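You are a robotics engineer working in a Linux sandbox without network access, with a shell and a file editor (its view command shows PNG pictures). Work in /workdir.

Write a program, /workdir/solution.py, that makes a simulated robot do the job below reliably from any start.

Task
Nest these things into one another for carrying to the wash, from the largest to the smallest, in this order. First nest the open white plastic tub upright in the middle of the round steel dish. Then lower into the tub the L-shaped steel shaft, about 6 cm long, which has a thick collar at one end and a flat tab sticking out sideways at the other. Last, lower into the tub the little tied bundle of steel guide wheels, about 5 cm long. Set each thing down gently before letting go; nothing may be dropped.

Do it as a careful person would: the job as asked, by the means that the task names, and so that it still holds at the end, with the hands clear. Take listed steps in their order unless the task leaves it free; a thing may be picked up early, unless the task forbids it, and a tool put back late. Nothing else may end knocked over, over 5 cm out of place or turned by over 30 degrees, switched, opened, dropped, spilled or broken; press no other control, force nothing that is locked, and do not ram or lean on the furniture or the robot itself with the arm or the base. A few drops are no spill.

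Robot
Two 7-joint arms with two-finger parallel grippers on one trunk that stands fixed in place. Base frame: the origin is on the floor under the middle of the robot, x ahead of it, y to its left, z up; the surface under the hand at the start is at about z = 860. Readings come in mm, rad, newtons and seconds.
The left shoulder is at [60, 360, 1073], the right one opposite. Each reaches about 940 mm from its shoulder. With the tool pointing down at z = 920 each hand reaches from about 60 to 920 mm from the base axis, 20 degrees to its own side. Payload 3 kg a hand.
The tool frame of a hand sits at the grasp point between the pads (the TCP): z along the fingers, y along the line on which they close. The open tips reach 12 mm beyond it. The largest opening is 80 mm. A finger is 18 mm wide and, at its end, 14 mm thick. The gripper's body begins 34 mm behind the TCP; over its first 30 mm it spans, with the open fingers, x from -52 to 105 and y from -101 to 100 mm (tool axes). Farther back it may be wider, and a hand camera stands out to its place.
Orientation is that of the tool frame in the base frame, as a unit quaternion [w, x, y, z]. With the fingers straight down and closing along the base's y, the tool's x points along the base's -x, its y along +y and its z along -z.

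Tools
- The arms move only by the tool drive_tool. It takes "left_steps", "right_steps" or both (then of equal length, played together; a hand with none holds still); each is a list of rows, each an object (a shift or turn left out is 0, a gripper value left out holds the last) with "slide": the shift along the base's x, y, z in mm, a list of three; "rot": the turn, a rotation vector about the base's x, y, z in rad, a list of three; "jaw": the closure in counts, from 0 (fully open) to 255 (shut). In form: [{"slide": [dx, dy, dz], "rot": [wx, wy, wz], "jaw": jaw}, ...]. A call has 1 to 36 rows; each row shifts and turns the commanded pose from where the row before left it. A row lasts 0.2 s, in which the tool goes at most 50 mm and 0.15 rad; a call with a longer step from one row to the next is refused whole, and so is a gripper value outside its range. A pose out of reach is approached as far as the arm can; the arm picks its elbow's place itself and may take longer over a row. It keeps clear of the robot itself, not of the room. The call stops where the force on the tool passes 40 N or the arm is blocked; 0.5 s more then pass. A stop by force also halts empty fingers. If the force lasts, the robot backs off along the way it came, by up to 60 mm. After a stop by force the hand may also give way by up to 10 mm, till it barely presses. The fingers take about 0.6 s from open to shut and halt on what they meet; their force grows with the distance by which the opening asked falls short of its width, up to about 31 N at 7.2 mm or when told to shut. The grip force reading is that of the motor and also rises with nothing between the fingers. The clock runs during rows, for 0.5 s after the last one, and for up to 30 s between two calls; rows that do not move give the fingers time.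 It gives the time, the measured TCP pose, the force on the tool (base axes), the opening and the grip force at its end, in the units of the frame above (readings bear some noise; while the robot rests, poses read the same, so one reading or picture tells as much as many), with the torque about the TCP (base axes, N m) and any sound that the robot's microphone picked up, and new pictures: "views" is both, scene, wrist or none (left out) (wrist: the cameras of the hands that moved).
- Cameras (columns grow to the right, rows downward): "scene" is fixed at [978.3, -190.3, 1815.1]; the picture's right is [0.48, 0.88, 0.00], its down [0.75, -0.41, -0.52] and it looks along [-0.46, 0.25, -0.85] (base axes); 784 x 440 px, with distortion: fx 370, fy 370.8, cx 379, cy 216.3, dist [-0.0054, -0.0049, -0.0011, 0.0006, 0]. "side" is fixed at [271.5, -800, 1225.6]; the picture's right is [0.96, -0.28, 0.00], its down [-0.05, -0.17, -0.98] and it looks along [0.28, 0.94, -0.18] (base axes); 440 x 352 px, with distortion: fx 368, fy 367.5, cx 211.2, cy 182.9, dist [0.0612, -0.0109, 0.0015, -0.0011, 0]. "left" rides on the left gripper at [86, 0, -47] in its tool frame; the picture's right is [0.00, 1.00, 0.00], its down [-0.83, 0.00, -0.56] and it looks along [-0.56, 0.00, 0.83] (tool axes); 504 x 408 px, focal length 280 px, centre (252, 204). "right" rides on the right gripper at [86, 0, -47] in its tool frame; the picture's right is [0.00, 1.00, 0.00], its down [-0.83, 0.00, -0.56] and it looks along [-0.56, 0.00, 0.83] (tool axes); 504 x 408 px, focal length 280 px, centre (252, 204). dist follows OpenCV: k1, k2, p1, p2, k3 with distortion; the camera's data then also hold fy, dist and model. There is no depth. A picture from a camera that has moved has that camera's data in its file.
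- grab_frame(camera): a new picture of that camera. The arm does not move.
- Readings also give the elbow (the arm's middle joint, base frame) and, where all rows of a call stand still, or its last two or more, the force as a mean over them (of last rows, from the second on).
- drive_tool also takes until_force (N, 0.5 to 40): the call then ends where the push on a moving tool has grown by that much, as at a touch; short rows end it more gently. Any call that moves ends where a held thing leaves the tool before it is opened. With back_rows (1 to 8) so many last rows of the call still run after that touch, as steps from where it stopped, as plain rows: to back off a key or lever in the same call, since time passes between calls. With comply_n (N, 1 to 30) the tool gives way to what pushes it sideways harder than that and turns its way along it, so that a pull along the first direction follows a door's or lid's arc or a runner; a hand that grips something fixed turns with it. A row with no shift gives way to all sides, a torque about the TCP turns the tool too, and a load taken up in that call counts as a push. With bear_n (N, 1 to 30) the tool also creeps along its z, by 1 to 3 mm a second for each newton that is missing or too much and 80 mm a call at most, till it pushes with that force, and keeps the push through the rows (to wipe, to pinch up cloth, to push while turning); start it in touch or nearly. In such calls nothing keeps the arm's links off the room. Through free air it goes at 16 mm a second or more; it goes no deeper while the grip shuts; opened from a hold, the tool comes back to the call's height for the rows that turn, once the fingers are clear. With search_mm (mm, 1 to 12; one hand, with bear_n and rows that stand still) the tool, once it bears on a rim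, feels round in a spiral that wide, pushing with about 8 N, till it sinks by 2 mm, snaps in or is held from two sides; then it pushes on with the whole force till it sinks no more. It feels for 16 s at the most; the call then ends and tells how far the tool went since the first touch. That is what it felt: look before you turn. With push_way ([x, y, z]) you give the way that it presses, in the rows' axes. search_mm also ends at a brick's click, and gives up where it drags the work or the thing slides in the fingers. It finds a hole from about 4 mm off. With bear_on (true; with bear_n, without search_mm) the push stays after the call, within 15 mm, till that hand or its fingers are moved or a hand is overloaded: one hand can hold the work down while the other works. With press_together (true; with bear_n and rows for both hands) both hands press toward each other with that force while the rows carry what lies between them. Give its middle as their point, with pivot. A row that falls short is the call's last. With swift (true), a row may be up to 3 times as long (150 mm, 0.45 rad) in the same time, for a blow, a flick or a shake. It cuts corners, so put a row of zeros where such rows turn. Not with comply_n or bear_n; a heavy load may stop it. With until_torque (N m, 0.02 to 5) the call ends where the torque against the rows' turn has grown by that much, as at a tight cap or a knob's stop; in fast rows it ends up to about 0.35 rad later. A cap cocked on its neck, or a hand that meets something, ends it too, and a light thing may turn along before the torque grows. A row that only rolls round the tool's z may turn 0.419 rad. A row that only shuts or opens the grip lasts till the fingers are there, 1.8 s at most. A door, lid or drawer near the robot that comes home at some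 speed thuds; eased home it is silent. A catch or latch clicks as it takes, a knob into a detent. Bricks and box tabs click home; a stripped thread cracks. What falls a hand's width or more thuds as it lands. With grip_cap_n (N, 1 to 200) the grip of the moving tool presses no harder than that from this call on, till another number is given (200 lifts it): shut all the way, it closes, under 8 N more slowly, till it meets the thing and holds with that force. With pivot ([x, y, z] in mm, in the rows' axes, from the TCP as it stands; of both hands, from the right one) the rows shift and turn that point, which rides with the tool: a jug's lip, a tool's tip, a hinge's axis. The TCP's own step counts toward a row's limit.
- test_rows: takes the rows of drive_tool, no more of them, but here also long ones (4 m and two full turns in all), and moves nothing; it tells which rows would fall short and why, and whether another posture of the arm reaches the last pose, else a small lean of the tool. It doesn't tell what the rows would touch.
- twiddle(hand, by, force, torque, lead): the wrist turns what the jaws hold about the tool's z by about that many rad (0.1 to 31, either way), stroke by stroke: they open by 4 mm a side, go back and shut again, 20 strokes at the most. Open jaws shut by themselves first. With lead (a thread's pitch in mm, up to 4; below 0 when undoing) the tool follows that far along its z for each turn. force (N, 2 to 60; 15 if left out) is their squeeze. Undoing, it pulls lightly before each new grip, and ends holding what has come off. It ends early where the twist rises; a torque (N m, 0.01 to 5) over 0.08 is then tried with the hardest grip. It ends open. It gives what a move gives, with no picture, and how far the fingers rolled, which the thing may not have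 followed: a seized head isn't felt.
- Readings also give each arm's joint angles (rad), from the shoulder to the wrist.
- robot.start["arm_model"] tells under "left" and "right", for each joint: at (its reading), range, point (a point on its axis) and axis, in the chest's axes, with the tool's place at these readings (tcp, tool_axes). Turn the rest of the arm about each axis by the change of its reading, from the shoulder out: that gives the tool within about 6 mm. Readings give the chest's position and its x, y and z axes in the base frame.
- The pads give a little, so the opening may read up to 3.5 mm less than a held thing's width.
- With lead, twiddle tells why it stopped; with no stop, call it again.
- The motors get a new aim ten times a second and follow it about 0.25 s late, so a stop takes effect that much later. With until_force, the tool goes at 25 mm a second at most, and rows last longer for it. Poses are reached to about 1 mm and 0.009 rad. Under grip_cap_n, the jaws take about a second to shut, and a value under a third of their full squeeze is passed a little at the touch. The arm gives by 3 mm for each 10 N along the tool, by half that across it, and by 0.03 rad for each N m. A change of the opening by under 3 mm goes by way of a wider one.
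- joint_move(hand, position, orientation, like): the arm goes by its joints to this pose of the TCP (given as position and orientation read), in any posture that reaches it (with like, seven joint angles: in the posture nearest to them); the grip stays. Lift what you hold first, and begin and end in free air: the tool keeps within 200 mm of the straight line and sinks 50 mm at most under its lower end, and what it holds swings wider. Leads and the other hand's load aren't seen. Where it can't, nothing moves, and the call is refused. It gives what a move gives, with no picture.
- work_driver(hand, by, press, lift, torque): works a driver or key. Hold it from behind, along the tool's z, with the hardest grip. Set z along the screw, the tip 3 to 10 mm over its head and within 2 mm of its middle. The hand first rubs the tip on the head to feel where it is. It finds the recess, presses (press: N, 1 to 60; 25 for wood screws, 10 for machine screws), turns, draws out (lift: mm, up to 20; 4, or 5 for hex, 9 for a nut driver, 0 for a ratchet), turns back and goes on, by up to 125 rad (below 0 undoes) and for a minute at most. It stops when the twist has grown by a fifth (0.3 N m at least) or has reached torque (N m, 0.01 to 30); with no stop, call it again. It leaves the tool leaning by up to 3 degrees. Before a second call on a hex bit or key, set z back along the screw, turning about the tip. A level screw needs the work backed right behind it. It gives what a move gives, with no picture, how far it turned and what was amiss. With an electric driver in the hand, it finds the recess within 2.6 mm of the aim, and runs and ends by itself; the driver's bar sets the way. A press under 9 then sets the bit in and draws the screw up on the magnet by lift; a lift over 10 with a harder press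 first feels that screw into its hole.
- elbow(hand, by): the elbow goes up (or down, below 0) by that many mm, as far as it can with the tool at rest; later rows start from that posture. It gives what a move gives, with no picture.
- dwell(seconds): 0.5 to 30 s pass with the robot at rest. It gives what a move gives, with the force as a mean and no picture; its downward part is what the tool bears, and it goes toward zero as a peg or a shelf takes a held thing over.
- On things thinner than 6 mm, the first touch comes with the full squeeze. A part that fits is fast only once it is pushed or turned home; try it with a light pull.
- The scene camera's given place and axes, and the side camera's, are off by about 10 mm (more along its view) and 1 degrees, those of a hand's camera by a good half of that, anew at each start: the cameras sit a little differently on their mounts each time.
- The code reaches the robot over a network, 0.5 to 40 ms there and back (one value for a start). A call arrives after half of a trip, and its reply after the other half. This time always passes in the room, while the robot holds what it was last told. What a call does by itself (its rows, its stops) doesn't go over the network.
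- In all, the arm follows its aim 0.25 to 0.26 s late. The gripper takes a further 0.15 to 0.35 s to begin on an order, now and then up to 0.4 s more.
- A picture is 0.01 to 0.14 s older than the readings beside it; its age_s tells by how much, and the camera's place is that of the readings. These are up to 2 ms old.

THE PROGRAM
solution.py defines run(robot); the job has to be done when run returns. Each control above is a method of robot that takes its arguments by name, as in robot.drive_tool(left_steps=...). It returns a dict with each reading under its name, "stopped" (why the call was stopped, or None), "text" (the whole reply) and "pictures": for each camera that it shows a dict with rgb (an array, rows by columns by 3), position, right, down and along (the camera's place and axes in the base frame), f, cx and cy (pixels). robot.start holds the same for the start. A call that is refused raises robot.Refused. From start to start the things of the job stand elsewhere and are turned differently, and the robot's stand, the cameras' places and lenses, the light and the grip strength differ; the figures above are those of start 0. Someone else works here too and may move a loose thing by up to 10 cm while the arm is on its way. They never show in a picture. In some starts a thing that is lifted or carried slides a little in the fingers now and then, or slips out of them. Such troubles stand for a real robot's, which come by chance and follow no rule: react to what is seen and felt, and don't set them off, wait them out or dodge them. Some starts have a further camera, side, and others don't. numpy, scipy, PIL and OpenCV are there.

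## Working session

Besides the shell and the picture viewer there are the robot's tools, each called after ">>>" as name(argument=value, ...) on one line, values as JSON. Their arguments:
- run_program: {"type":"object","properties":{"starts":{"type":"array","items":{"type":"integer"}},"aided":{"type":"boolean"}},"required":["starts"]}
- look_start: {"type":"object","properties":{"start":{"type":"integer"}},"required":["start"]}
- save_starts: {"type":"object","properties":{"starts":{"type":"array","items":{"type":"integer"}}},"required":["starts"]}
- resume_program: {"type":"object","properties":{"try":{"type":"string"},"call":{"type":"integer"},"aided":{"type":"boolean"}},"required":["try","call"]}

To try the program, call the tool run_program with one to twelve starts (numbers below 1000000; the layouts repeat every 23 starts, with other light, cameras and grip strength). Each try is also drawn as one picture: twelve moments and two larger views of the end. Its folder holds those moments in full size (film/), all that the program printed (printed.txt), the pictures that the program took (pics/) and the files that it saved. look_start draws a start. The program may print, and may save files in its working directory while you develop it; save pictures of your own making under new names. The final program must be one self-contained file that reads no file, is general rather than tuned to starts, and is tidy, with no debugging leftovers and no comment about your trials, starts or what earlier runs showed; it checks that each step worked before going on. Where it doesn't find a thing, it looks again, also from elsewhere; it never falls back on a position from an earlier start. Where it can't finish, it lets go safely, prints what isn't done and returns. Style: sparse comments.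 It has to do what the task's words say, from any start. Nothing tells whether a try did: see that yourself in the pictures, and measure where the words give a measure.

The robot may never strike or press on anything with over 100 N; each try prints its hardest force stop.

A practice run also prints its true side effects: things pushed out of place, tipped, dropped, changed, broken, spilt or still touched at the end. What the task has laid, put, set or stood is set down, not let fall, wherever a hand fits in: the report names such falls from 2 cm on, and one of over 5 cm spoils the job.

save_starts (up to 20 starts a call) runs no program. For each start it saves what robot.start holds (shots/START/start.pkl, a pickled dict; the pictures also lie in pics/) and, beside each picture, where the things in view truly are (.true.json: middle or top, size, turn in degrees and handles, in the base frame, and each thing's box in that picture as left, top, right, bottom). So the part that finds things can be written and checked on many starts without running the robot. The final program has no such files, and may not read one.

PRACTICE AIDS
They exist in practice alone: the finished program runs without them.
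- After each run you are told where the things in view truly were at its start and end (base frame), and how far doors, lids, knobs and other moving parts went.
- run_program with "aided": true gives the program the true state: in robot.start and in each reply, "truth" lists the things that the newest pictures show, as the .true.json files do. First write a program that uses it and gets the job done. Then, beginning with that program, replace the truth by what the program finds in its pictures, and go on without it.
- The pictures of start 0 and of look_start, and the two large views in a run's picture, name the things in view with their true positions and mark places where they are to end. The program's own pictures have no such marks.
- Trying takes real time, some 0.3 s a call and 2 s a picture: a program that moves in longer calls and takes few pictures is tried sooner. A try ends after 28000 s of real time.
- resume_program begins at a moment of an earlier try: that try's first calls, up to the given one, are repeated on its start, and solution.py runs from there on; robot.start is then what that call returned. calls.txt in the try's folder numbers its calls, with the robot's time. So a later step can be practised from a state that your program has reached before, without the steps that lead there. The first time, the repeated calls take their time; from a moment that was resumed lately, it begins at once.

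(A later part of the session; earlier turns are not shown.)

```bash
cd /workdir && ls && wc -l src/*.py && cat build.sh && cat src/a_head.py src/b_view.py src/c_round.py
```

```text
__pycache__
build.sh
dbg.py
ev.sh
kin.py
lib0.py
lib1.py
mont.py
nt.sh
off.py
pics
runs
shots
showlog.py
sm.py
solution.py
src
start0
summ.py
t1.py
t10.py
t11.py
t12.py
t13.py
t2.py
t3.py
t4.py
t5.py
t6.py
t7.py
t8.py
t9.py
v
vis0.py
   45 src/a_head.py
  149 src/b_view.py
   68 src/c_round.py
  112 src/d_parts.py
  199 src/e_arm.py
  109 src/f_grasp.py
  320 src/g_job.py
   37 src/z_debug.py
 1039 total
cd /workdir
if [ "$1" = final ]; then cat src/[a-g]_*.py | grep -v '^ *note(' > solution.py; else cat src/[a-g]_*.py src/z_debug.py > solution.py; fi
python3 -m py_compile solution.py
"""Nest the tub in the steel dish, then lower the shaft and the wheel bundle into the tub."""
from itertools import combinations, product
from types import SimpleNamespace

import cv2
import numpy as np
from scipy.optimize import least_squares, minimize
from scipy.spatial.transform import Rotation

TABLE = 860.0
TUB_RADIUS, TUB_HEIGHT, TUB_FLOOR = 51.0, 67.0, 4.0
DISH_RADIUS, DISH_HEIGHT, DISH_FLOOR = 74.5, 42.0, 14.0
UP = np.array([0.0, 0.0, 1.0])
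rad = np.radians


class Trouble(Exception):
    """A step did not work out; the message says which."""


def turn(vector):
    return Rotation.from_rotvec(vector).as_matrix()


def heading(angle):
    return np.array([np.cos(angle), np.sin(angle), 0.0])


def wrap(angle):
    return (angle + np.pi) % (2 * np.pi) - np.pi


def at(point, z):
    return np.array([point[0], point[1], z], float)


def apart(a, b):
    return float(np.hypot(a[0] - b[0], a[1] - b[1]))


def circle(radius, count):
    angles = np.linspace(0, 2 * np.pi, count, endpoint=False)
    return radius * np.stack([np.cos(angles), np.sin(angles), 0 * angles], 1)


# ---------------------------------------------------------------- pictures

def blur(image, sigma):
    return cv2.GaussianBlur(image, (0, 0), sigma)


def sample(image, pixels):
    grid = np.ascontiguousarray(pixels, np.float32)
    values = cv2.remap(image, grid.reshape(-1, grid.shape[-2], 2), None, cv2.INTER_LINEAR,
                       borderMode=cv2.BORDER_REPLICATE)
    return values.reshape(grid.shape[:-1])


class View:
    """A picture of a hand camera, with the geometry to go between pixels and the room."""

    def __init__(self, picture, gap, mount, wood=None):
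        colour = np.log(blur(picture["rgb"].astype(np.float32), 0.7) + 12)
        self.light, self.blue = colour.mean(2), colour[..., 2].copy()
        self.warmth = colour[..., 0] - colour[..., 2]
        self.f, self.gap, self.covered = picture["f"], gap, None
        self.centre = np.array([picture["cx"], picture["cy"]]) - 0.5
        u, _, vt = np.linalg.svd(np.array([picture[k] for k in ("right", "down", "along")]).T)
        self.given = np.array(picture["position"], float), u @ vt
        self.adjust(mount, wood)

    def adjust(self, mount, wood=None):
        place, axes = self.given
        self.eye, self.axes = place + axes @ mount[:3], axes @ turn(mount[3:6])
        self.tip_row = self.centre[1] + self.f * (31 - mount[1]) / (92 - mount[2])
        if wood is not None:
            glare = (self.blue - np.log(235)) / 0.08
            self.solid = np.clip(np.maximum((wood - self.warmth - 0.09) / 0.10, glare), 0, 1).astype(np.float32)

    def pixel(self, points):
        local = (np.asarray(points) - self.eye) @ self.axes
        return self.centre + self.f * local[..., :2] / np.maximum(local[..., 2:], 1e-3)

    def point(self, pixels, z):
        rays = np.insert((pixels - self.centre) / self.f, 2, 1.0, axis=-1) @ self.axes.T
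        return self.eye + rays * (z - self.eye[2]) / rays[..., 2:]

    def cover(self, points):
        """Leave out what lies behind a held thing with these corners."""
        self.covered = np.zeros(self.light.shape, np.float32)
        hull = cv2.convexHull(np.int32(np.clip(self.pixel(points), -3000, 3000)))
        cv2.fillConvexPoly(self.covered, hull, 1.0)
        cv2.polylines(self.covered, [hull], True, 1.0, 9)

    def shows(self, pixels):
        u, v = pixels[..., 0], pixels[..., 1]
        height, width = self.light.shape
        clear = (v < self.tip_row) | (np.abs(u - self.centre[0]) < 1.3 * self.gap - 22)
        if self.covered is not None:
            clear &= sample(self.covered, pixels) < 0.5
        return clear & (u > 2) & (u < width - 3) & (v > 2) & (v < height - 3)


class Plan:
    """A level grid over the bench, on which pictures are laid out as seen from above."""

    def __init__(self, low, high, cell):
        self.low, self.cell = np.array(low[:2], float), cell
        self.xy = np.stack(np.meshgrid(*(np.arange(low[k], high[k], cell) for k in (0, 1))), -1)

    def pixels(self, view, z):
        return view.pixel(np.insert(self.xy, 2, z, axis=-1))

    def read(self, image, points):
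        return sample(image, (points[..., :2] - self.low) / self.cell)

    def peaks(self, score, count, spacing):
        score = score.copy()
        for _ in range(count):
            _, best, _, (column, row) = cv2.minMaxLoc(score)
            if best <= 0:
                return
            yield row, column
            cv2.circle(score, (column, row), int(spacing / self.cell), 0, -1)


def match_grain(plan, first, second, reach):
    """Pairs of places at which two plans show the same patch of wood grain."""
    (a, a_ok), (b, b_ok), half = first, second, 24
    found = []
    for row, column in product(*(range(2 * half, n - 2 * half, half) for n in a.shape)):
        if min(a_ok[row, column], b_ok[row, column]) < 0.9:
            continue
        patch, window = (image[row - r:row + r + 1, column - r:column + r + 1]
                         for image, r in ((a, half), (b, half + reach)))
        fit = cv2.matchTemplate(window, patch, cv2.TM_CCOEFF_NORMED)
        _, best, _, (u, v) = cv2.minMaxLoc(fit)
        if best > 0.45 and 0 < u < 2 * reach and 0 < v < 2 * reach:
            fine = [(p - q) / (2 * (p + q - 2 * best) - 1e-9) for p, q in
                    ((fit[v, u - 1], fit[v, u + 1]), (fit[v - 1, u], fit[v + 1, u]))]
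            shift = (np.array([u, v]) + fine - reach) * plan.cell
            found.append([plan.xy[row, column], plan.xy[row, column] + shift])
    return np.array(found)


def calibrate(views, middle):
    """How the camera sits on its mount, the bench's height and the warmth of its wood."""
    plan = Plan(middle - 330, middle + 330, 1.0)
    pixels = [plan.pixels(view, TABLE) for view in views]
    warm = np.concatenate([sample(v.warmth, p)[v.shows(p)] for v, p in zip(views, pixels)])
    wood = float(np.median(warm[warm > np.percentile(warm, 80) - 0.15]))
    spread = np.array([6, 6, 8, 0.01, 0.01, 0.01, 3])
    guess, pairs = np.zeros(7), []

    def misses(values):
        z = TABLE + values[6]
        for view in views:
            view.adjust(values)
        gaps = [(a.point(pa, z) - b.point(pb, z))[:, :2].ravel() for a, pa, b, pb in pairs]
        return np.concatenate(gaps + [0.5 * values / spread])

    for reach in (22, 5):
        z, grains = TABLE + guess[6], []
        for view in views:
            view.adjust(guess, wood)
            grid = plan.pixels(view, z)
            bare = view.shows(grid) & (sample(view.solid, grid) < 0.5)
            bare = cv2.erode(bare.astype(np.float32), np.ones((9, 9)))
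            light = sample(view.light, grid)
            grains.append(((blur(light, 1.2) - blur(light, 5)) * bare, cv2.blur(bare, (49, 49))))
        pairs = []
        for i, j in combinations(range(len(views)), 2):
            found = match_grain(plan, grains[i], grains[j], reach)
            if len(found):
                found = np.insert(found, 2, z, axis=-1)
                pairs.append((views[i], views[i].pixel(found[:, 0]),
                              views[j], views[j].pixel(found[:, 1])))
        for scale in (3.0, 0.7):
            guess = least_squares(misses, guess, loss="cauchy", f_scale=scale, x_scale=spread).x
    agreeing = int(np.sum(np.abs(misses(guess)[:-7]) < 1.5)) // 2
    for view in views:
        view.adjust(guess, wood)
    return guess[:6], TABLE + guess[6], wood, agreeing


def climb(score, start, steps):
    """The best parameters near the given ones, and their score."""
    start, steps = np.array(start, float), np.array(steps, float)
    simplex = np.vstack([np.zeros(len(steps)), np.eye(len(steps))])
    best = minimize(lambda x: -score(start + x * steps), simplex[0], method="Nelder-Mead",
                    options=dict(initial_simplex=simplex, xatol=0.04, fatol=1e-3, maxfev=400))
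    return start + best.x * steps, -best.fun


# ---------------------------------------------------------------- the tub and the dish

def rim_score(view, name, centre, axis=UP, width=1.0):
    """How well the picture shows the rim there (0 to 1), and the share of it that is in view."""
    radius = TUB_RADIUS - 0.7 if name == "tub" else DISH_RADIUS
    ring = circle(1.0, 120) @ turn(np.cross(UP, axis)).T
    middle = view.pixel(centre + ring * radius)
    outward = view.pixel(centre + ring * (radius + 1)) - middle
    outward *= 1.3 * width / np.maximum(np.linalg.norm(outward, axis=1, keepdims=True), 1e-6)
    seen = view.shows(middle)
    if name == "tub":
        inner, lip, outer = sample(view.blue, middle + np.multiply.outer([-2, 0, 2], outward))
        value = np.tanh((np.maximum(inner, lip) - outer) / 0.3)
        if width == 1:
            value = 0.5 * value + 0.5 * np.tanh(np.maximum(lip - inner, 0) / 0.15) * (lip > outer - 0.1)
    else:
        sides = np.stack([middle - outward, middle + outward])
        (warm_in, warm_out), (blue_in, blue_out) = sample(view.warmth, sides), sample(view.blue, sides)
        value = np.tanh(np.maximum(warm_out - warm_in, 0) / 0.2 + np.abs(blue_in - blue_out) / 1.2)
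    return float(value[seen].sum() / max(seen.sum(), 40)), float(seen.mean())


def fit_rim(view, name, guess, slack=3.0):
    """The upright rim near the guess. Its height is free, since its size tells the range."""
    def score(centre, width):
        return rim_score(view, name, centre, UP, width)[0] - 0.002 * ((centre[2] - guess[2]) / slack) ** 2

    rough, _ = climb(lambda c: score(c, 3.0), guess, [3.0] * 3)
    near = max((guess + shift for shift in product(*[(-2.4, -1.2, 0, 1.2, 2.4)] * 2, (-1.5, 1.5))),
               key=lambda c: score(c, 1.0))
    centre, _ = max((climb(lambda c: score(c, 1.0), start, [1.0] * 3) for start in (rough, near)),
                    key=lambda fit: fit[1])
    rating, seen = rim_score(view, name, centre)
    return SimpleNamespace(centre=centre, score=rating - 0.002 * (centre[2] - guess[2]) ** 2, seen=seen)


def find_rim(view, name, z, low, high):
    """The best match for the tub's or the dish's rim at height z within a patch of the bench."""
    radius = TUB_RADIUS if name == "tub" else DISH_RADIUS
    plan = Plan(np.array(low[:2]) - 90, np.array(high[:2]) + 90, 2.0)
    grid = plan.pixels(view, z)
    seen = view.shows(grid).astype(np.float32)
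    solid = sample(view.solid, grid)
    blue = blur(sample(cv2.dilate(view.blue, np.ones((3, 3))), grid) - sample(view.warmth, grid), 0.7)
    slope = cv2.Sobel(blue, -1, 1, 0) + 1j * cv2.Sobel(blue, -1, 0, 1)
    edges = seen * slope ** 2 / (np.abs(slope) ** 2 + 0.1)
    span = np.arange(-44, 45) * plan.cell
    offset = span[None] + 1j * span[:, None]
    band = np.exp(-0.5 * ((np.abs(offset) - radius) / 1.5) ** 2)
    disc = np.abs(offset) < radius - 3

    def mean(image, kernel, total):
        return cv2.filter2D(np.float32(image), -1, np.float32(kernel / total), borderType=0)

    facing = band * np.exp(2j * np.angle(offset))
    round_edge = mean(edges.real, facing.real, band.sum()) + mean(edges.imag, facing.imag, band.sum())
    filled = mean(solid * seen + (1 - seen), disc, disc.sum())
    score = round_edge * filled ** 2
    score[(plan.xy < low[:2]).any(-1) | (plan.xy > high[:2]).any(-1)] = 0
    fits = []
    for place in [plan.xy[cell] for cell in plan.peaks(score, 4, 10)] + [np.add(low[:2], high[:2]) / 2]:
        fit = fit_rim(view, name, at(place, z))
        fit.score *= plan.read(filled, fit.centre[None]).item()
        fit.rank = fit.score * (0.2 + plan.read(score, fit.centre[None]).item())
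        fits.append(fit)
    return sorted(fits, key=lambda fit: -fit.rank)
```

```bash
cd /workdir && cat src/d_parts.py src/e_arm.py
```

```text
# ---------------------------------------------------------------- the shaft and the wheels

def cylinder(middle, axis, radius, length):
    """Points on both rims of a cylinder whose axis runs along x (0), y (1) or z (2)."""
    ends = [circle(radius, 24) + UP * side * length / 2 for side in (-1, 1)]
    return np.roll(np.vstack(ends), axis + 1, axis=1) + middle


def laid(solids, tilt):
    """The solids turned by the rotation vector and dropped onto z = 0."""
    solids = [points @ turn(tilt).T for points in solids]
    return [points - UP * min(p[:, 2].min() for p in solids) for points in solids]


# The shaft runs along x from the middle of its collar; the bundle's x is its middle wheel's axle.
TAB = np.array([[28, 0], [28.5, 18], [31, 29.5], [35.5, 31.5], [39, 29], [40.5, 20], [41.5, 0]])
SHAFT = [cylinder([0, 0, 0], 0, 9.2, 11), cylinder([21.5, 0, 0], 0, 5.5, 43), np.insert(TAB, 2, 0, axis=1)]
WHEELS = [cylinder([0, 0, 19.5], 0, 9.6, 6), cylinder([13, 0, 12], 2, 9.7, 5),
          cylinder([-12, -1.4, 12], 2, 9.7, 5), cylinder([9.7, 4.3, 4], 2, 9.7, 5),
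          cylinder([-10.5, 1, 4], 2, 9.7, 5)]


def lying(name, solids, side=0, upright=True):
    return SimpleNamespace(name=name, solids=solids, side=side, upright=upright)


RESTS = {
    "shaft": [lying("shaft", laid([p * [1, side, 1] for p in SHAFT], [0, 0.12, 0]), side) for side in (1, -1)],
    "wheels": [lying("wheels", [p + UP * 1.5 for p in laid(WHEELS, [0, 0, 0])])] + [
        lying("wheels", laid(WHEELS, [side * np.pi / 2, 0, 0]), side, False) for side in (1, -1)],
}


def outline(view, solids):
    """Points on the outline of the solids as the camera sees it, and its outward normals in pixels."""
    hulls, points, normals, owner = [], [], [], []
    for index, solid in enumerate(solids):
        pixels = view.pixel(solid).astype(np.float32)
        order = cv2.convexHull(pixels, returnPoints=False)[:, 0]
        corners, flat = solid[np.append(order, order[0])], pixels[np.append(order, order[0])]
        sides = np.diff(flat, axis=0)
        lengths = np.linalg.norm(sides, axis=1)
        facing = sides[:, ::-1] * [1, -1] / lengths[:, None]
        hulls.append((flat[:-1], facing))
        run = np.append(0, np.cumsum(lengths))
        marks = np.arange(0, run[-1], 1.2 * view.f / np.linalg.norm(solid[0] - view.eye))
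        points.append(np.stack([np.interp(marks, run, corners[:, k]) for k in range(3)], 1))
        normals.append(facing[np.searchsorted(run, marks, "right") - 1])
        owner.append(np.full(len(marks), index))
    points, normals, owner = np.vstack(points), np.vstack(normals), np.concatenate(owner)
    outside, keep = view.pixel(points) + normals, np.ones(len(points), bool)
    for index, (corners, facing) in enumerate(hulls):
        keep &= (owner == index) | (np.einsum("pck,ck->pc", outside[:, None] - corners, facing).max(1) > 0)
    return points[keep], normals[keep]


def posed(points, pose, z):
    return points @ turn(UP * pose[2]).T + at(pose, z)


def part_scorer(view, rest, pose, z, width):
    """A function that rates poses near this one by how well the part's outline fits the picture."""
    points, normals = outline(view, [posed(solid, pose, z) for solid in rest.solids])
    body = (points - at(pose, z)) @ turn(UP * pose[2])
    normals = normals * max(1.0, width * view.f / np.linalg.norm(at(pose, z) - view.eye))
    along = normals[:, ::-1] * [1, -1]
    offsets = np.stack([-normals, normals, -along, along])

    def score(trial):
        middle = view.pixel(posed(body, trial, z))
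        solid, light = sample(view.solid, middle + offsets[:2]), sample(view.light, middle + offsets)
        across, lengthwise = np.abs(light[0] - light[1]), np.abs(light[2] - light[3])
        edge = np.tanh(np.maximum(across - 1.5 * lengthwise, 0) / 0.2)
        value = solid[0] * (1 - solid[1]) + 0.6 * solid[0] * solid[1] * edge + 0.25 * edge
        return float(np.mean(value * view.shows(middle)) / 1.25)
    return score


def fit_part(view, rest, pose, z):
    for width, step in ((3.0, 3.0), (1.5, 1.5), (1.0, 0.7)):
        pose, score = climb(part_scorer(view, rest, pose, z, width), pose, [step, step, step * 0.05])
    return SimpleNamespace(rest=rest, pose=pose, score=score, base=z)


def find_part(view, name, z, around, radius, tipped=False):
    """Poses of the part within the radius, best first."""
    plan = Plan(np.array(around[:2]) - radius - 50, np.array(around[:2]) + radius + 50, 1.5)
    grid = plan.pixels(view, z + 9)
    solid = sample(view.solid, grid) * view.shows(grid)
    far = np.linalg.norm(plan.xy - around[:2], axis=-1) > radius
    slope = (np.array(around[:2]) - view.eye[:2]) / (view.eye[2] - z)
    fits = []
    for rest in RESTS[name]:
        if not (rest.upright or tipped):
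            continue
        yaws, scores = rad(np.arange(0, 360, 12)), []
        for yaw in yaws:
            shape = np.zeros((75, 75), np.uint8)
            for points in rest.solids:
                points = posed(points, (0, 0, yaw), -9)
                cells = (points[:, :2] + points[:, 2:] * slope) / plan.cell + 37
                cv2.fillConvexPoly(shape, cv2.convexHull(np.int32(cells * 16)), 1, shift=4)
            halo = cv2.dilate(shape, cv2.getStructuringElement(cv2.MORPH_ELLIPSE, (7, 7))) - shape
            inside, outside = (cv2.filter2D(solid, -1, np.float32(k / k.sum())) for k in (shape, halo))
            scores.append(inside ** 2 * (1 - 0.8 * outside))
        best, which = np.max(scores, 0), np.argmax(scores, 0)
        best[far] = 0
        for row, column in plan.peaks(best, 6, 8):
            fits.append(fit_part(view, rest, [*plan.xy[row, column], yaws[which[row, column]]], z))
    return sorted(fits, key=lambda fit: -fit.score)


# ---------------------------------------------------------------- the arms

CAMERA = np.array([86.0, 0.0, -47.0])
TIP, PALM = 12.0, 34.0
TWIST_RANGE = (-0.2, 4.4)


class Slipped(Trouble):
    """The held thing has left the fingers."""


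def tool_axes(facing, lean):
    """The tool with its camera side toward `facing` and its fingers leaning along the vector `lean`."""
    return turn([lean[1], -lean[0], 0]) @ turn(UP * facing) @ np.diag([1.0, -1.0, -1.0])


def facing_and_lean(axes):
    lean = at(axes[:2, 2], 0)
    lean *= np.arccos(min(1.0, -axes[2, 2])) / max(np.linalg.norm(lean), 1e-9)
    level = turn([-lean[1], lean[0], 0]) @ axes
    return np.arctan2(level[1, 0], level[0, 0]), lean


class Arm:
    def __init__(self, robot, side):
        self.robot, self.side, self.sign = robot, side, 1 if side == "right" else -1
        self.shoulder = np.array(robot.start["arm_model"][side]["point"][0]) + robot.start["chest position"]
        self.mount, self.table, self.wood = np.zeros(6), TABLE, None
        self.grasped = None
        self.aim = None
        self.read(robot.start)

    def read(self, reply):
        w, x, y, z = reply[self.side + "_orientation"]
        self.pos = np.array(reply[self.side + "_position"], float)
        self.axes = Rotation.from_quat([x, y, z, w]).as_matrix()
        self.gap = reply[self.side + "_opening"]
        self.joints = reply[self.side + "_joint angles"]
        if self.aim is None or reply["stopped"] or self.astray():
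            facing, lean = facing_and_lean(self.axes)
            rough = self.bearing(self.pos) - self.sign * (self.joints[6] + np.pi)
            self.aim = self.pos, rough + wrap(facing - rough), lean

    def astray(self):
        pos, facing, lean = self.aim
        angle = Rotation.from_matrix(tool_axes(facing, lean) @ self.axes.T).magnitude()
        return np.linalg.norm(pos - self.pos) > 7 or angle > 0.05

    def bearing(self, point):
        return np.arctan2(point[1] - self.shoulder[1], point[0] - self.shoulder[0])

    def facing(self, point, twist):
        return self.bearing(point) - self.sign * twist

    def twist(self, point, facing):
        """How far the last joint is turned from the posture with the camera on the far side."""
        middle = np.mean(TWIST_RANGE)
        return middle + wrap(self.sign * (self.bearing(point) - facing) - middle)

    def slack(self, pos, axes):
        """Millimetres left before the arm is stretched out or folded up at this pose."""
        flange = pos - 207 * axes[:, 2] - self.shoulder
        along = flange @ axes[:, 2]
        wrist = np.hypot(along, np.sqrt(np.maximum(np.sum(flange ** 2, -1) - along ** 2, 0)) - 88)
        return np.minimum(719 - wrist, wrist - 225)

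    def drive(self, rows, **options):
        reply = self.robot.drive_tool(**{self.side + "_steps": rows}, **options)
        self.read(reply)
        if self.grasped is not None and self.gap < 0.3 * self.grasped:
            self.grasped = None
            raise Slipped("the thing slipped out of the fingers")
        return reply["stopped"]

    def glide(self, pos, facing, lean, step, gap=None, **options):
        """Go in a straight line; tells why it stopped short, if it did."""
        start, end = np.hstack(self.aim), np.hstack([pos, facing, lean])
        change = end - start
        count = max(1, int(np.ceil(max(np.linalg.norm(change[:3]) / step, np.linalg.norm(change[3:]) / 0.13))))
        shares = np.ones(count)
        if count > 1 and step > 12:
            shares = np.append(np.append(0.5, shares[1:]), 0.5)
        marks = start + np.outer(np.append(0, np.cumsum(shares)) / count, change)
        for first in range(0, len(marks) - 1, 36):
            part = marks[first:first + 37]
            rows = [{"slide": (b - a)[:3].tolist(),
                     "rot": Rotation.from_matrix(tool_axes(b[3], b[4:]) @ tool_axes(a[3], a[4:]).T).as_rotvec().tolist()}
                    for a, b in zip(part, part[1:])]
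            if gap is not None:
                rows[0]["jaw"] = round(255 * (1 - gap / 80))
            self.aim = part[-1, :3], part[-1, 3], part[-1, 4:]
            stopped = self.drive(rows, **options)
            if stopped:
                return stopped
        return None

    def move(self, pos, facing=None, lean=None, step=45, gap=None):
        lean = self.aim[2] if lean is None else lean
        facing = self.aim[1] if facing is None else self.facing(pos, self.twist(pos, facing))
        stopped = self.glide(pos, facing, lean, step, gap)
        if not stopped and np.linalg.norm(self.pos - pos) < 12:
            return
        raise Trouble(f"the {self.side} hand did not get to its place")

    def shift(self, offset, step=15, gap=None):
        self.move(self.aim[0] + offset, step=step, gap=gap)

    def rise(self, z):
        """Go up to this height, drawing in where the arm would be stretched."""
        if self.pos[2] < z - 5:
            pos = at(self.aim[0], z)
            for _ in range(20):
                if self.slack(pos, self.axes) > 2 or apart(pos, self.shoulder) < 600:
                    break
                pos -= 3 * heading(self.bearing(pos))
            self.move(pos, step=25)

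    def feel_down(self, z, force=2.5, step=2.5):
        """Sink toward this height till something is touched; tells whether it was."""
        return bool(self.glide(at(self.aim[0], z), self.aim[1], self.aim[2], step, until_force=force))

    def settle(self, pos):
        """Take out what the hand still lacks to this place."""
        for _ in range(2):
            if np.linalg.norm(pos - self.pos) > 1.2:
                self.shift(pos - self.pos, step=8)

    def open(self, gap):
        self.grasped = None
        self.drive([{"jaw": round(255 * (1 - gap / 80))}, {}, {}])

    def close(self, narrowest, widest):
        """Shut the fingers; tells whether they hold something of the expected width."""
        self.drive([{"jaw": 255}])
        self.drive([{}])
        if narrowest < self.gap < widest:
            self.grasped = self.gap
        return self.grasped is not None

    def look(self):
        picture = self.robot.grab_frame(camera=self.side)["pictures"][self.side]
        return View(picture, self.gap, self.mount, self.wood)

    def overlook(self, point, height):
        """A picture from straight above the point, or from as near to that as the arm gets."""
        reach, outward = apart(point, self.shoulder), heading(self.bearing(point))
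        facing = self.facing(point, np.interp(reach, [400, 780], [2.8, 0.1]))
        lean = heading(facing) * rad(np.interp(reach, [680, 780], [18, 34]))
        axes = tool_axes(facing, lean)
        pos = at(point, self.table + height) - axes @ CAMERA
        for _ in range(100):
            if self.slack(pos, axes) > 15:
                break
            pos += outward * (-5 if reach > 500 else 5)
        self.travel(pos, facing, lean, gap=None if self.grasped else 80)
        self.unwind()
        return self.look()

    def unwind(self):
        """Where the shoulder's joints have wandered toward their ends, bring them back; the hand stays."""
        if self.grasped or max(abs(self.joints[0]), abs(self.joints[2])) < 1.6:
            return
        pos, facing, lean = self.aim
        like = [0, abs(self.joints[1]), self.bearing(pos), self.joints[3], 0, self.joints[5],
                self.sign * (self.twist(pos, facing) - np.pi)]
        x, y, z, w = Rotation.from_matrix(tool_axes(facing, lean)).as_quat()
        try:
            self.read(self.robot.joint_move(hand=self.side, position=pos.tolist(), orientation=[w, x, y, z],
                                            like=[float(q) for q in like]))
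        except self.robot.Refused:
            pass

    def travel(self, pos, facing, lean, step=45, gap=None):
        """Go to a pose by a way that passes over everything on the bench."""
        clear = self.table + 130
        if apart(pos, self.pos) > 90:
            self.rise(clear if pos[2] >= clear else min(clear, self.pos[2] + 80))
        self.move(pos, facing, lean, step, gap)

    def calibrate(self):
        """Look at the bench from several sides to learn how the camera sits; gives the pictures."""
        views, mirror = [], np.array([1, self.sign, 1])
        for pos, twist, tilt in (((310, 60, 420), 4.1, 0), ((480, 0, 270), 3.8, 0), ((560, 40, 240), 2.0, 0),
                                 ((620, 40, 270), 0.1, 0), ((560, 30, 220), 0.0, 25)):
            pos = pos * mirror + UP * TABLE
            self.move(pos, self.facing(pos, twist), heading(self.bearing(pos)) * rad(tilt), gap=80)
            views.append(self.look())
        self.mount, self.table, self.wood, agreeing = calibrate(views, np.array([560, 60]) * mirror[:2])
        if agreeing < 60:
            raise Trouble(f"the {self.side} camera could not be checked against the bench")
        return views

    def park(self):
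        self.rise(self.table + 160)
        pos = np.array([380, -self.sign * 600, TABLE + 440])
        self.move(at(self.pos + (self.shoulder - self.pos) * 0.15, TABLE + 400), lean=np.zeros(3))
        self.move(pos, self.facing(pos, np.pi), np.zeros(3))
```

```bash
cd /workdir && cat src/f_grasp.py src/z_debug.py
```

```text
# ---------------------------------------------------------------- grips

# For each part: the jaws' gap on the way in, the widths that count as a hold, and where the TCP goes.
GRIPS = {
    "shaft": SimpleNamespace(gap=33, widths=(16, 24), along=-1.0, tips=1.5, rest=0.0, turn=0.0,
                             droop=18, droops=(12, 42)),
    "wheels": SimpleNamespace(gap=20, widths=(4, 11), along=0.0, tips=18.5, rest=17.0, turn=np.pi / 2,
                              droop=0, droops=(-22, 22)),
}


def hand_points(gap):
    """Points on the parts of the hand that come nearest to the bench, in the tool's axes."""
    fingers = [(x, side * (gap / 2 + y), z) for side in (-1, 1) for x in (-9, 0, 9)
               for y, z in ((1, TIP), (7, TIP), (14, TIP), (20, -12), (26, -22))]
    body = [(x, y, z) for x, z in ((-30, -50), (-20, -PALM), (20, -PALM), (30, -50)) for y in range(-100, 101, 10)]
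    fittings = [*product(range(-52, -27, 6), range(-18, 19, 4), [-38]), *product((75, 105), (-15, 0, 15), [-PALM])]
    wrist = np.vstack([circle(55, 16) + (0, 0, z) for z in (-100, -150, -200)])
    return np.vstack([fingers, body, fittings, wrist])


class Ground:
    """What stands round a part: clutter, which is whatever isn't bare wood, and the known things."""

    def __init__(self, view, part, blocks):
        self.plan, self.base = Plan(part.pose[:2] - 260, part.pose[:2] + 260, 2.0), part.base
        grid = self.plan.pixels(view, part.base + 6)
        self.clutter = np.float32(np.where(view.shows(grid), sample(view.solid, grid), 1) > 0.5) * 14
        self.known = np.full_like(self.clutter, -100)
        for points in part.rest.solids:
            self.mark(self.clutter, posed(points, part.pose, 0), 0, 7)
        for level in range(0, 90, 2):
            for points in blocks:
                if points[:, 2].max() > level:
                    self.mark(self.known, points[points[:, 2] > level], level + 1, 2)

    def mark(self, heights, points, height, border):
        hull = cv2.convexHull(np.int32(np.rint((points[:, :2] - self.plan.low) / self.plan.cell)))
        cv2.fillConvexPoly(heights, hull, float(height))
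        cv2.polylines(heights, [hull], True, float(height), border)

    def overlaps(self, points):
        """How deep the points would lie in the clutter, in sum, and in a known thing, at most."""
        clutter, known = (self.plan.read(h, points) + self.base - points[:, 2] for h in (self.clutter, self.known))
        return float(np.maximum(clutter, 0).sum()), float(known.max())


def grip_pose(part, style):
    """The tool's pose for a grip, given as (half turns, skew, pitch, roll)."""
    grip, (half_turns, skew, pitch, roll) = GRIPS[part.rest.name], style
    facing = part.pose[2] + grip.turn + half_turns * np.pi + rad(skew)
    lean = heading(facing) * rad(pitch) + heading(facing + np.pi / 2) * rad(roll)
    axes = tool_axes(facing, lean)
    corners = np.array(list(product((-9, 9), (-grip.gap / 2 - 7, grip.gap / 2 + 7), [TIP]))) @ axes.T
    pos = posed(np.array([grip.along, 0, grip.tips - corners[:, 2].min()]), part.pose, part.base)
    pos -= at(axes[:, 2], 0) * 8
    return pos, facing, lean


def choose_grip(arm, part, ground, direct):
    """The best grip that the arm can reach; a direct one also suits lowering the part into the tub."""
    grip, best = GRIPS[part.rest.name], None
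    hand = hand_points(grip.gap)
    for style in product((0, 1), (0, -6, 6, -12, 12), range(-44, 45, 2), (0, -4, 4)):
        half_turns, skew, pitch, roll = style
        droop = -pitch if part.rest.name == "shaft" and half_turns else pitch
        if direct and not grip.droops[0] <= droop <= grip.droops[1]:
            continue
        cost = 0.3 * abs(droop - grip.droop) * direct + 0.1 * abs(pitch) + 0.3 * abs(skew) + 0.9 * abs(roll)
        if best is not None and cost > best.cost:
            continue
        pos, facing, lean = grip_pose(part, style)
        axes, twist = tool_axes(facing, lean), arm.twist(pos, facing)
        slack = arm.slack(pos, axes)
        if slack < 1.5 or not TWIST_RANGE[0] < twist < TWIST_RANGE[1]:
            continue
        clutter, known = ground.overlaps(pos + hand @ axes.T)
        cost += 0.5 * max(0, 8 - slack) + 0.06 * clutter + 1.5 * max(0, known + 4) + 0.3 * abs(twist)
        if known < 0 and (best is None or cost < best.cost):
            best = SimpleNamespace(cost=cost, style=style, direct=direct)
    return best


def plan_lowering(arm, tub, held, gap, taken):
    """The tool's pose over the tub that leaves most room round the fingers and the held part."""
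    offsets = np.stack(np.meshgrid(np.arange(-28, 29, 2.0), np.arange(-12, 13, 1.5), [0]), -1).reshape(-1, 1, 3)
    knuckles = np.array(list(product((-10.5, 10.5), (-gap / 2 - 26, gap / 2 + 26), [-24])))
    body = np.vstack(held.solids)[::3]
    floor = Plan((-80, -80), (80, 80), 1.0)
    free = np.ones(floor.xy.shape[:2], np.uint8)
    for points in taken:
        cv2.fillConvexPoly(free, cv2.convexHull(np.int32(np.rint(points[:, :2] - floor.low))), 0)
    space = cv2.distanceTransform(free, cv2.DIST_L2, 5) - cv2.distanceTransform(1 - free, cv2.DIST_L2, 5)
    best = None
    for twist, tilt in product(np.arange(0.6, 4.1, 0.15), (0, 2, 4, 6)):
        facing, lean = arm.facing(tub, twist), heading(arm.bearing(tub)) * rad(tilt)
        axes = tool_axes(facing, lean)
        shifts = offsets @ turn(UP * facing).T
        points = shifts + body @ axes.T
        room = np.minimum(48 - np.linalg.norm((shifts + knuckles @ axes.T)[..., :2], axis=-1).max(1),
                          42 - np.linalg.norm(points[..., :2], axis=-1).max(1))
        merit = np.minimum(room, 5) + 0.05 * room - 2 * np.maximum(1.5 - room, 0) - 0.5 * tilt - 0.1 * twist
        merit += np.minimum(floor.read(space, points).min(1), 6)
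        slack = arm.slack(tub + UP * 25 + shifts[:, 0], axes)
        merit -= 0.2 * np.maximum(12 - slack, 0) + 100 * (slack < 2)
        index = int(np.argmax(merit))
        if best is None or merit[index] > best[0]:
            best = merit[index], shifts[index, 0], facing, lean
    return best[1:] if best[0] > -50 else None

import pickle, traceback, sys
LOG=[]; NOTES=open('notes.txt','w')
np.set_printoptions(suppress=True,linewidth=200,precision=2,legacy='1.25')
def note(*a): print('#',*a,file=NOTES,flush=True)
KEEP={'screw tub':'tub','steel parts dish':'dish','flag shaft':'shaft','tied guide wheels':'wheels'}
class Spy:
    def __init__(s,robot): s.r=robot; s.start=robot.start; s.Refused=robot.Refused; s.n=0; s.last={}; s.seen={}
    def __getattr__(s,name):
        f=getattr(s.r,name)
        def call(**k):
            r=f(**k); s.n+=1
            fr=sys._getframe(1); names=[]
            while fr and fr.f_code.co_name!='run': names.append(fr.f_code.co_name); fr=fr.f_back
            where='<'.join(n for n in names if n not in('drive','glide','work'))
            if name=='grab_frame':
                T={KEEP[t['name']]:t for t in r.get('truth',[]) if t['name'] in KEEP}
                c=k['camera']
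                LOG.append(dict(tag=where,n=s.n,pic=r['pictures'][c],cam=c,truth=T,r=s.last.get(c)))
                ch=[]
                for n,t in T.items():
                    v=(t['centre'],t['yaw'],t['tilt'])
                    if s.seen.get(n)!=v: ch.append((n,*v)); s.seen[n]=v
                print(s.n,'PIC',len(LOG)-1,where,ch,file=NOTES,flush=True)
            else:
                h='left' if 'left_steps' in k or k.get('hand')=='left' else 'right'
                if h+'_position' in r:
                    s.last[h]={a:b for a,b in r.items() if a not in('pictures','text','truth')}
                    extra=[l for l in r['text'].split('\n') if 'sound' in l or 'heard' in l or 'short' in l]
                    print(s.n,h[0],where,r['time_s'],r[h+'_position'],r[h+'_opening'],r[h+'_force'],np.round(r[h+'_joint angles'],1),(r['stopped'] or '').replace('stopped in row','STOP').replace('(right hand): ','').replace('the force on the tool changed by as much as was asked; the commanded pose now','touch#').split('#')[0][:200],extra or '',file=NOTES,flush=True)
            return r
        return call
_run=run
def run(robot):
    try: _run(Spy(robot))
    except Exception: print(traceback.format_exc()[-700:])
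    pickle.dump(LOG,open('log.pkl','wb'))
```

```bash
cd /workdir && cat src/g_job.py
```

```text
# ---------------------------------------------------------------- the job

ZONE = (200, -380), (720, 520)


class Job:
    def __init__(self, robot):
        self.arms = {side: Arm(robot, side) for side in ("right", "left")}
        self.arm = self.arms["right"]
        self.rims, self.parts, self.done, self.inside = {}, {}, [], []
        self.held = None

    def rim_height(self, name, place=None):
        if name == "dish":
            return self.arm.table + DISH_HEIGHT
        nested = "tub" in self.done or place is not None and apart(place, self.rims["dish"]) < 25
        return self.arm.table + TUB_HEIGHT + DISH_FLOOR * nested

    def see_rim(self, view, name, around, radius):
        fits = find_rim(view, name, self.rim_height(name, around), around[:2] - radius, around[:2] + radius)
        note("rim", name, [(f.centre.round(1), round(f.score, 2)) for f in fits[:1]])
        if fits and fits[0].score > (0.5 if name == "tub" else 0.35) and fits[0].seen > 0.3:
            self.rims[name] = fits[0].centre
            return fits[0].centre
        return None

    def locate_rim(self, name):
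        """Look for the tub or the dish from above: where it was seen last, then all over the bench."""
        places = [self.rims[name]] if name in self.rims else []
        for place in places + [np.array(p, float) for p in product((360, 560), (-150, 100, 330))]:
            centre = self.see_rim(self.arm.overlook(place, 330), name, place, 190)
            if centre is not None:
                return centre
        raise Trouble(f"the {name} was not found")

    def begin(self):
        self.arms["left"].park()
        survey = self.arm.calibrate()[0]
        for name in ("dish", "tub"):
            fits = find_rim(survey, name, self.rim_height(name), *ZONE)
            fits = [f for f in fits if all(apart(f.centre, c) > 60 for c in self.rims.values())]
            if fits:
                self.rims[name] = fits[0].centre

    # ------------------------------------------------------------ the tub

    def wall_grip(self, rim, twist):
        """The pose that pinches the wall of a tub with this rim, leaning as the wall does."""
        facing = self.arm.facing(rim, twist)
        inward = heading(facing + self.arm.sign * np.pi / 2)
        return rim - inward * 47 - UP * 15, facing, inward * rad(5)

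    def wall_twist(self, rim):
        def merit(twist):
            pos, facing, lean = self.wall_grip(rim, twist)
            slack = min(self.arm.slack(pos + UP * z, tool_axes(facing, lean)) for z in (0, 80))
            return min(slack, 60) - 10 * abs(twist - np.pi / 2)
        return max(np.arange(0.1, 4.3, 0.1), key=merit)

    def pick_tub(self):
        arm, rim = self.arm, self.rims["tub"]
        twist = self.wall_twist(rim)
        for height in (90, 50, 50, 50, 50, 50):
            pos, facing, lean = self.wall_grip(rim, twist)
            arm.travel(pos + UP * height, facing, lean, gap=28)
            before, rim = rim, self.see_rim(arm.look(), "tub", rim, 130)
            if rim is None:
                raise Trouble("the tub is no longer in sight")
            if height == 50 and apart(before, rim) < 4:
                break
        pos = self.wall_grip(rim, twist)[0]
        arm.settle(pos + UP * 35 - lean * 15)
        if arm.feel_down(pos[2], force=4, step=5):
            raise Trouble("the fingers met something over the tub")
        if not arm.close(1.0, 9):
            raise Trouble("the fingers missed the tub's wall")
        note("closed", arm.gap, arm.pos - pos)
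        ring = circle(1.0, 24)
        solid = rim + np.vstack([ring * TUB_RADIUS, ring * 45 - UP * TUB_HEIGHT])
        self.held = SimpleNamespace(name="tub", solids=[(solid - arm.pos) @ arm.axes], rim=(rim - arm.pos) @ arm.axes)

    def tub_over(self, dish, height):
        """The pose that holds the tub upright with its foot this high over the dish's rim."""
        rim = dish + UP * (TUB_HEIGHT + height)
        _, facing, lean = self.wall_grip(rim, self.wall_twist(rim))
        return rim - tool_axes(facing, lean) @ self.held.rim, facing, lean

    def look_past_held(self):
        view = self.arm.look()
        view.cover(self.arm.pos + np.vstack(self.held.solids) @ self.arm.axes.T)
        return view

    def set_tub(self):
        arm, dish = self.arm, self.rims["dish"]
        if apart(self.rims["tub"], dish) < 25:
            arm.shift(UP * 12)
        else:
            arm.rise(self.tub_over(dish, 15)[0][2])
            for _ in range(6):
                arm.move(*self.tub_over(dish, 15), step=30)
                before, dish = dish, self.see_rim(self.look_past_held(), "dish", dish, 130)
                if dish is None:
                    dish = self.locate_rim("dish")
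                elif apart(before, dish) < 6:
                    break
            else:
                raise Trouble("the dish was not seen under the tub")
            arm.move(*self.tub_over(dish, 0), step=10)
        floor = self.tub_over(dish, DISH_FLOOR - DISH_HEIGHT)[0]
        arm.settle(at(floor, arm.pos[2]))
        touched = arm.feel_down(floor[2] + 10, force=2.5, step=5) or arm.feel_down(floor[2] - 14, force=2, step=2)
        note("tub down", touched, arm.pos - floor, arm.look() and "")
        if not touched:
            raise Trouble("the tub did not meet the dish's floor")
        self.held = None
        arm.open(24)
        arm.shift(-arm.axes[:, 2] * 50)
        self.rims["tub"] = at(dish, self.rim_height("tub", dish))

    def off_centre(self):
        """How far the tub stands from the dish's middle, as seen from above."""
        view = self.arm.overlook(self.rims["tub"], 260)
        dish = self.see_rim(view, "dish", self.rims["dish"], 120)
        tub = self.see_rim(view, "tub", self.rims["dish"], 60)
        if tub is None or dish is None:
            raise Trouble("the tub was not seen standing in the dish")
        return apart(tub, dish)

    def nest_tub(self):
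        if self.held is None:
            self.locate_rim("dish")
            if "tub" not in self.rims:
                self.locate_rim("tub")
            self.pick_tub()
        self.set_tub()
        for _ in range(2):
            if self.off_centre() < 5:
                break
            self.pick_tub()
            self.set_tub()

    # ------------------------------------------------------------ the parts

    def see_part(self, view, name, around, radius, least=0.5):
        fits = find_part(view, name, self.arm.table, around, radius)
        note("see", name, [(f.pose.round(2), round(f.score, 2)) for f in fits[:1]], [round(f.score, 2) for f in fits if apart(f.pose, fits[0].pose) > 15][:1])
        if fits and fits[0].score > least:
            self.parts[name] = fits[0]
            return fits[0]
        return None

    def locate_part(self, name):
        places = [self.parts[name].pose] if name in self.parts else []
        for place in places + [np.array(p, float) for p in product((830, 620, 420), (-110, 120))]:
            view = self.arm.overlook(place, 260)
            part = self.see_part(view, name, view.eye, 190)
            if part is not None:
                return part, view
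        raise Trouble(f"the {name} was not found")

    def blocks(self, name):
        """The known things that stand in the hand's way."""
        found = [at(self.rims["dish"], DISH_HEIGHT) + circle(DISH_RADIUS, 16),
                 at(self.rims["tub"], DISH_FLOOR + TUB_HEIGHT) + circle(TUB_RADIUS, 16)]
        for other, part in self.parts.items():
            if other != name and other not in self.done:
                found += [posed(points, part.pose, 0) for points in part.rest.solids]
        return found

    def pick_part(self, part, choice):
        arm, name = self.arm, part.rest.name
        grip = GRIPS[name]
        for _ in range(4):
            pos, facing, lean = grip_pose(part, choice.style)
            over = pos + UP * 45
            while arm.slack(over, tool_axes(facing, lean)) < 2:
                over -= heading(arm.bearing(over)) * 2
            arm.travel(over, facing, lean, gap=grip.gap)
            before, part = part, self.see_part(arm.look(), name, part.pose, 25, 0.4)
            if part is None:
                raise Trouble(f"the {name} is no longer in its place")
            if apart(before.pose, part.pose) < 6:
                break
        part.pose[2] = before.pose[2] + wrap(2 * (part.pose[2] - before.pose[2])) / 2
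        pos, facing, lean = grip_pose(part, choice.style)
        arm.move(pos + UP * 16, facing, lean, step=15)
        arm.settle(pos + UP * 15)
        back = grip.tips - grip.rest
        touched = arm.feel_down(pos[2] - back - 9, force=2, step=2)
        note("pick", name, choice.style, touched, arm.pos - pos, arm.look() and "")
        if arm.pos[2] > pos[2] + 6:
            raise Trouble(f"the fingers met something over the {name}")
        sunk = arm.pos[2] + back - pos[2]
        arm.settle(pos + UP * sunk)
        if not arm.close(*grip.widths):
            raise Trouble(f"the fingers missed the {name}")
        note("closed", arm.gap, arm.pos - pos, arm.look() and "")
        squared = part.pose + [0, 0, rad(choice.style[1])]
        solids = [(posed(points, squared, part.base + sunk) - arm.pos) @ arm.axes for points in part.rest.solids]
        self.held = SimpleNamespace(name=name, solids=solids, choice=choice, facing=facing, lean=lean,
                                    height=arm.pos[2])
        arm.rise(arm.pos[2] + 55)
        note("lifted", arm.look() and "")

    def free_spot(self):
        """A place on the bare bench that is clear of everything and easy to reach."""
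        middle = np.array([520.0, -140.0])
        view, plan = self.arm.overlook(middle, 330), Plan(middle - 260, middle + 260, 2.0)
        grid = plan.pixels(view, self.arm.table)
        light = sample(view.light, grid)
        bare = view.shows(grid) & (sample(view.solid, grid) < 0.5) & (light > np.median(light) - 0.6)
        bare = cv2.medianBlur(bare.astype(np.uint8), 5)
        room = cv2.distanceTransform(bare, cv2.DIST_L2, 5) * plan.cell
        to_dish, reach = (np.linalg.norm(plan.xy - p[:2], axis=-1) for p in (self.rims["dish"], self.arm.shoulder))
        merit = np.minimum(room, 80) + np.minimum(to_dish, 230) - 0.1 * np.abs(reach - 580)
        return plan.xy[np.unravel_index(np.argmax(merit), merit.shape)]

    def put_down(self, spot):
        """Lay the held part on the bench as it lay before, turned so that it is easy to take again."""
        arm, held = self.arm, self.held
        facing = arm.facing(spot, 0.6 + np.pi * (held.name == "shaft" and held.choice.style[0]))
        arm.move(at(spot, held.height + 55), facing, turn(UP * (facing - held.facing)) @ held.lean, step=30)
        arm.shift(-UP * 35)
        if not arm.feel_down(held.height - 12, force=2, step=2):
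            raise Trouble(f"the {held.name} did not meet the bench")
        self.parts[held.name].pose[:2], self.held = spot, None
        arm.open(GRIPS[held.name].gap)
        arm.shift(UP * 50)

    def lower_part(self):
        arm, held = self.arm, self.held
        tub = self.rims["tub"]
        gap = arm.gap + 6
        plan = plan_lowering(arm, tub, held, gap, self.inside)
        if plan is None:
            raise Trouble("the tub is out of reach")
        offset, facing, lean = plan
        depth = -(np.vstack(held.solids) @ tool_axes(facing, lean).T)[:, 2].min()
        over = tub + offset + UP * (depth + 18)
        toward = at(arm.pos - over, 0) / apart(arm.pos, over)
        arm.move(over + toward * min(140, apart(arm.pos, over) / 2), facing, lean, step=30)
        for _ in range(6):
            arm.move(tub + offset + UP * (depth + 18), facing, lean, step=30)
            before, tub = tub, self.see_rim(self.look_past_held(), "tub", tub, 130)
            if tub is None:
                tub = self.locate_rim("tub")
            elif apart(before, tub) < 5:
                break
        else:
            raise Trouble("the tub was not seen under the hand")
        lowest = tub + offset - UP * PALM
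        floor = tub + offset + UP * (depth + TUB_FLOOR - TUB_HEIGHT)
        arm.settle(at(floor, tub[2] + depth + 5))
        touched = arm.feel_down(max(floor[2], lowest[2]) + 12, force=3, step=5)
        touched = touched or arm.feel_down(lowest[2] - 5, force=2, step=1.5)
        note("lower", held.name, offset @ turn(UP * facing), facing, lean, depth, touched, arm.pos - floor, arm.pos - lowest, arm.look() and "")
        self.inside = [arm.pos - tub + points @ arm.axes.T for points in held.solids[:2]]
        self.held = None
        arm.open(gap)
        note("opened", arm.look() and "")
        arm.shift(UP * 65)
        note("after", arm.look() and "")

    def grip_for(self, name, part, view, direct):
        choice = choose_grip(self.arm, part, Ground(view, part, self.blocks(name)), direct)
        note("choice", name, choice)
        return choice

    def move_aside(self, name):
        spot = self.free_spot()
        part, view = self.locate_part(name)
        choice = self.grip_for(name, part, view, False)
        if choice is None:
            raise Trouble(f"the hand can't get at the {name}")
        self.pick_part(part, choice)
        self.put_down(spot)

    def nest_part(self, name):
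        for _ in range(3):
            if self.held is not None:
                break
            part, view = self.locate_part(name)
            wheels = self.see_part(view, "wheels", view.eye, 190) if name == "shaft" else None
            choice = self.grip_for(name, part, view, True)
            if choice is not None:
                self.pick_part(part, choice)
            else:
                self.move_aside("wheels" if wheels is not None and apart(wheels.pose, part.pose) < 110 else name)
        if self.held is None:
            raise Trouble(f"the hand can't get at the {name}")
        self.lower_part()

    def work(self):
        self.begin()
        for name in ("tub", "shaft", "wheels"):
            for _ in range(3):
                try:
                    self.nest_tub() if name == "tub" else self.nest_part(name)
                    self.done.append(name)
                    break
                except Trouble as trouble:
                    print(trouble)
                    note("TROUBLE", trouble, self.arm.look() and "")
                    if self.arm.grasped:
                        raise
                    self.held = None
                    self.arm.open(min(80, self.arm.gap + 12))
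                    self.arm.rise(self.arm.table + 150)
                    note("TROUBLE", trouble, self.arm.look() and "")
            else:
                raise Trouble(name)
        note("end", self.off_centre())


def run(robot):
    job = Job(robot)
    try:
        job.work()
    except Trouble as trouble:
        print("Not done:", trouble)
```

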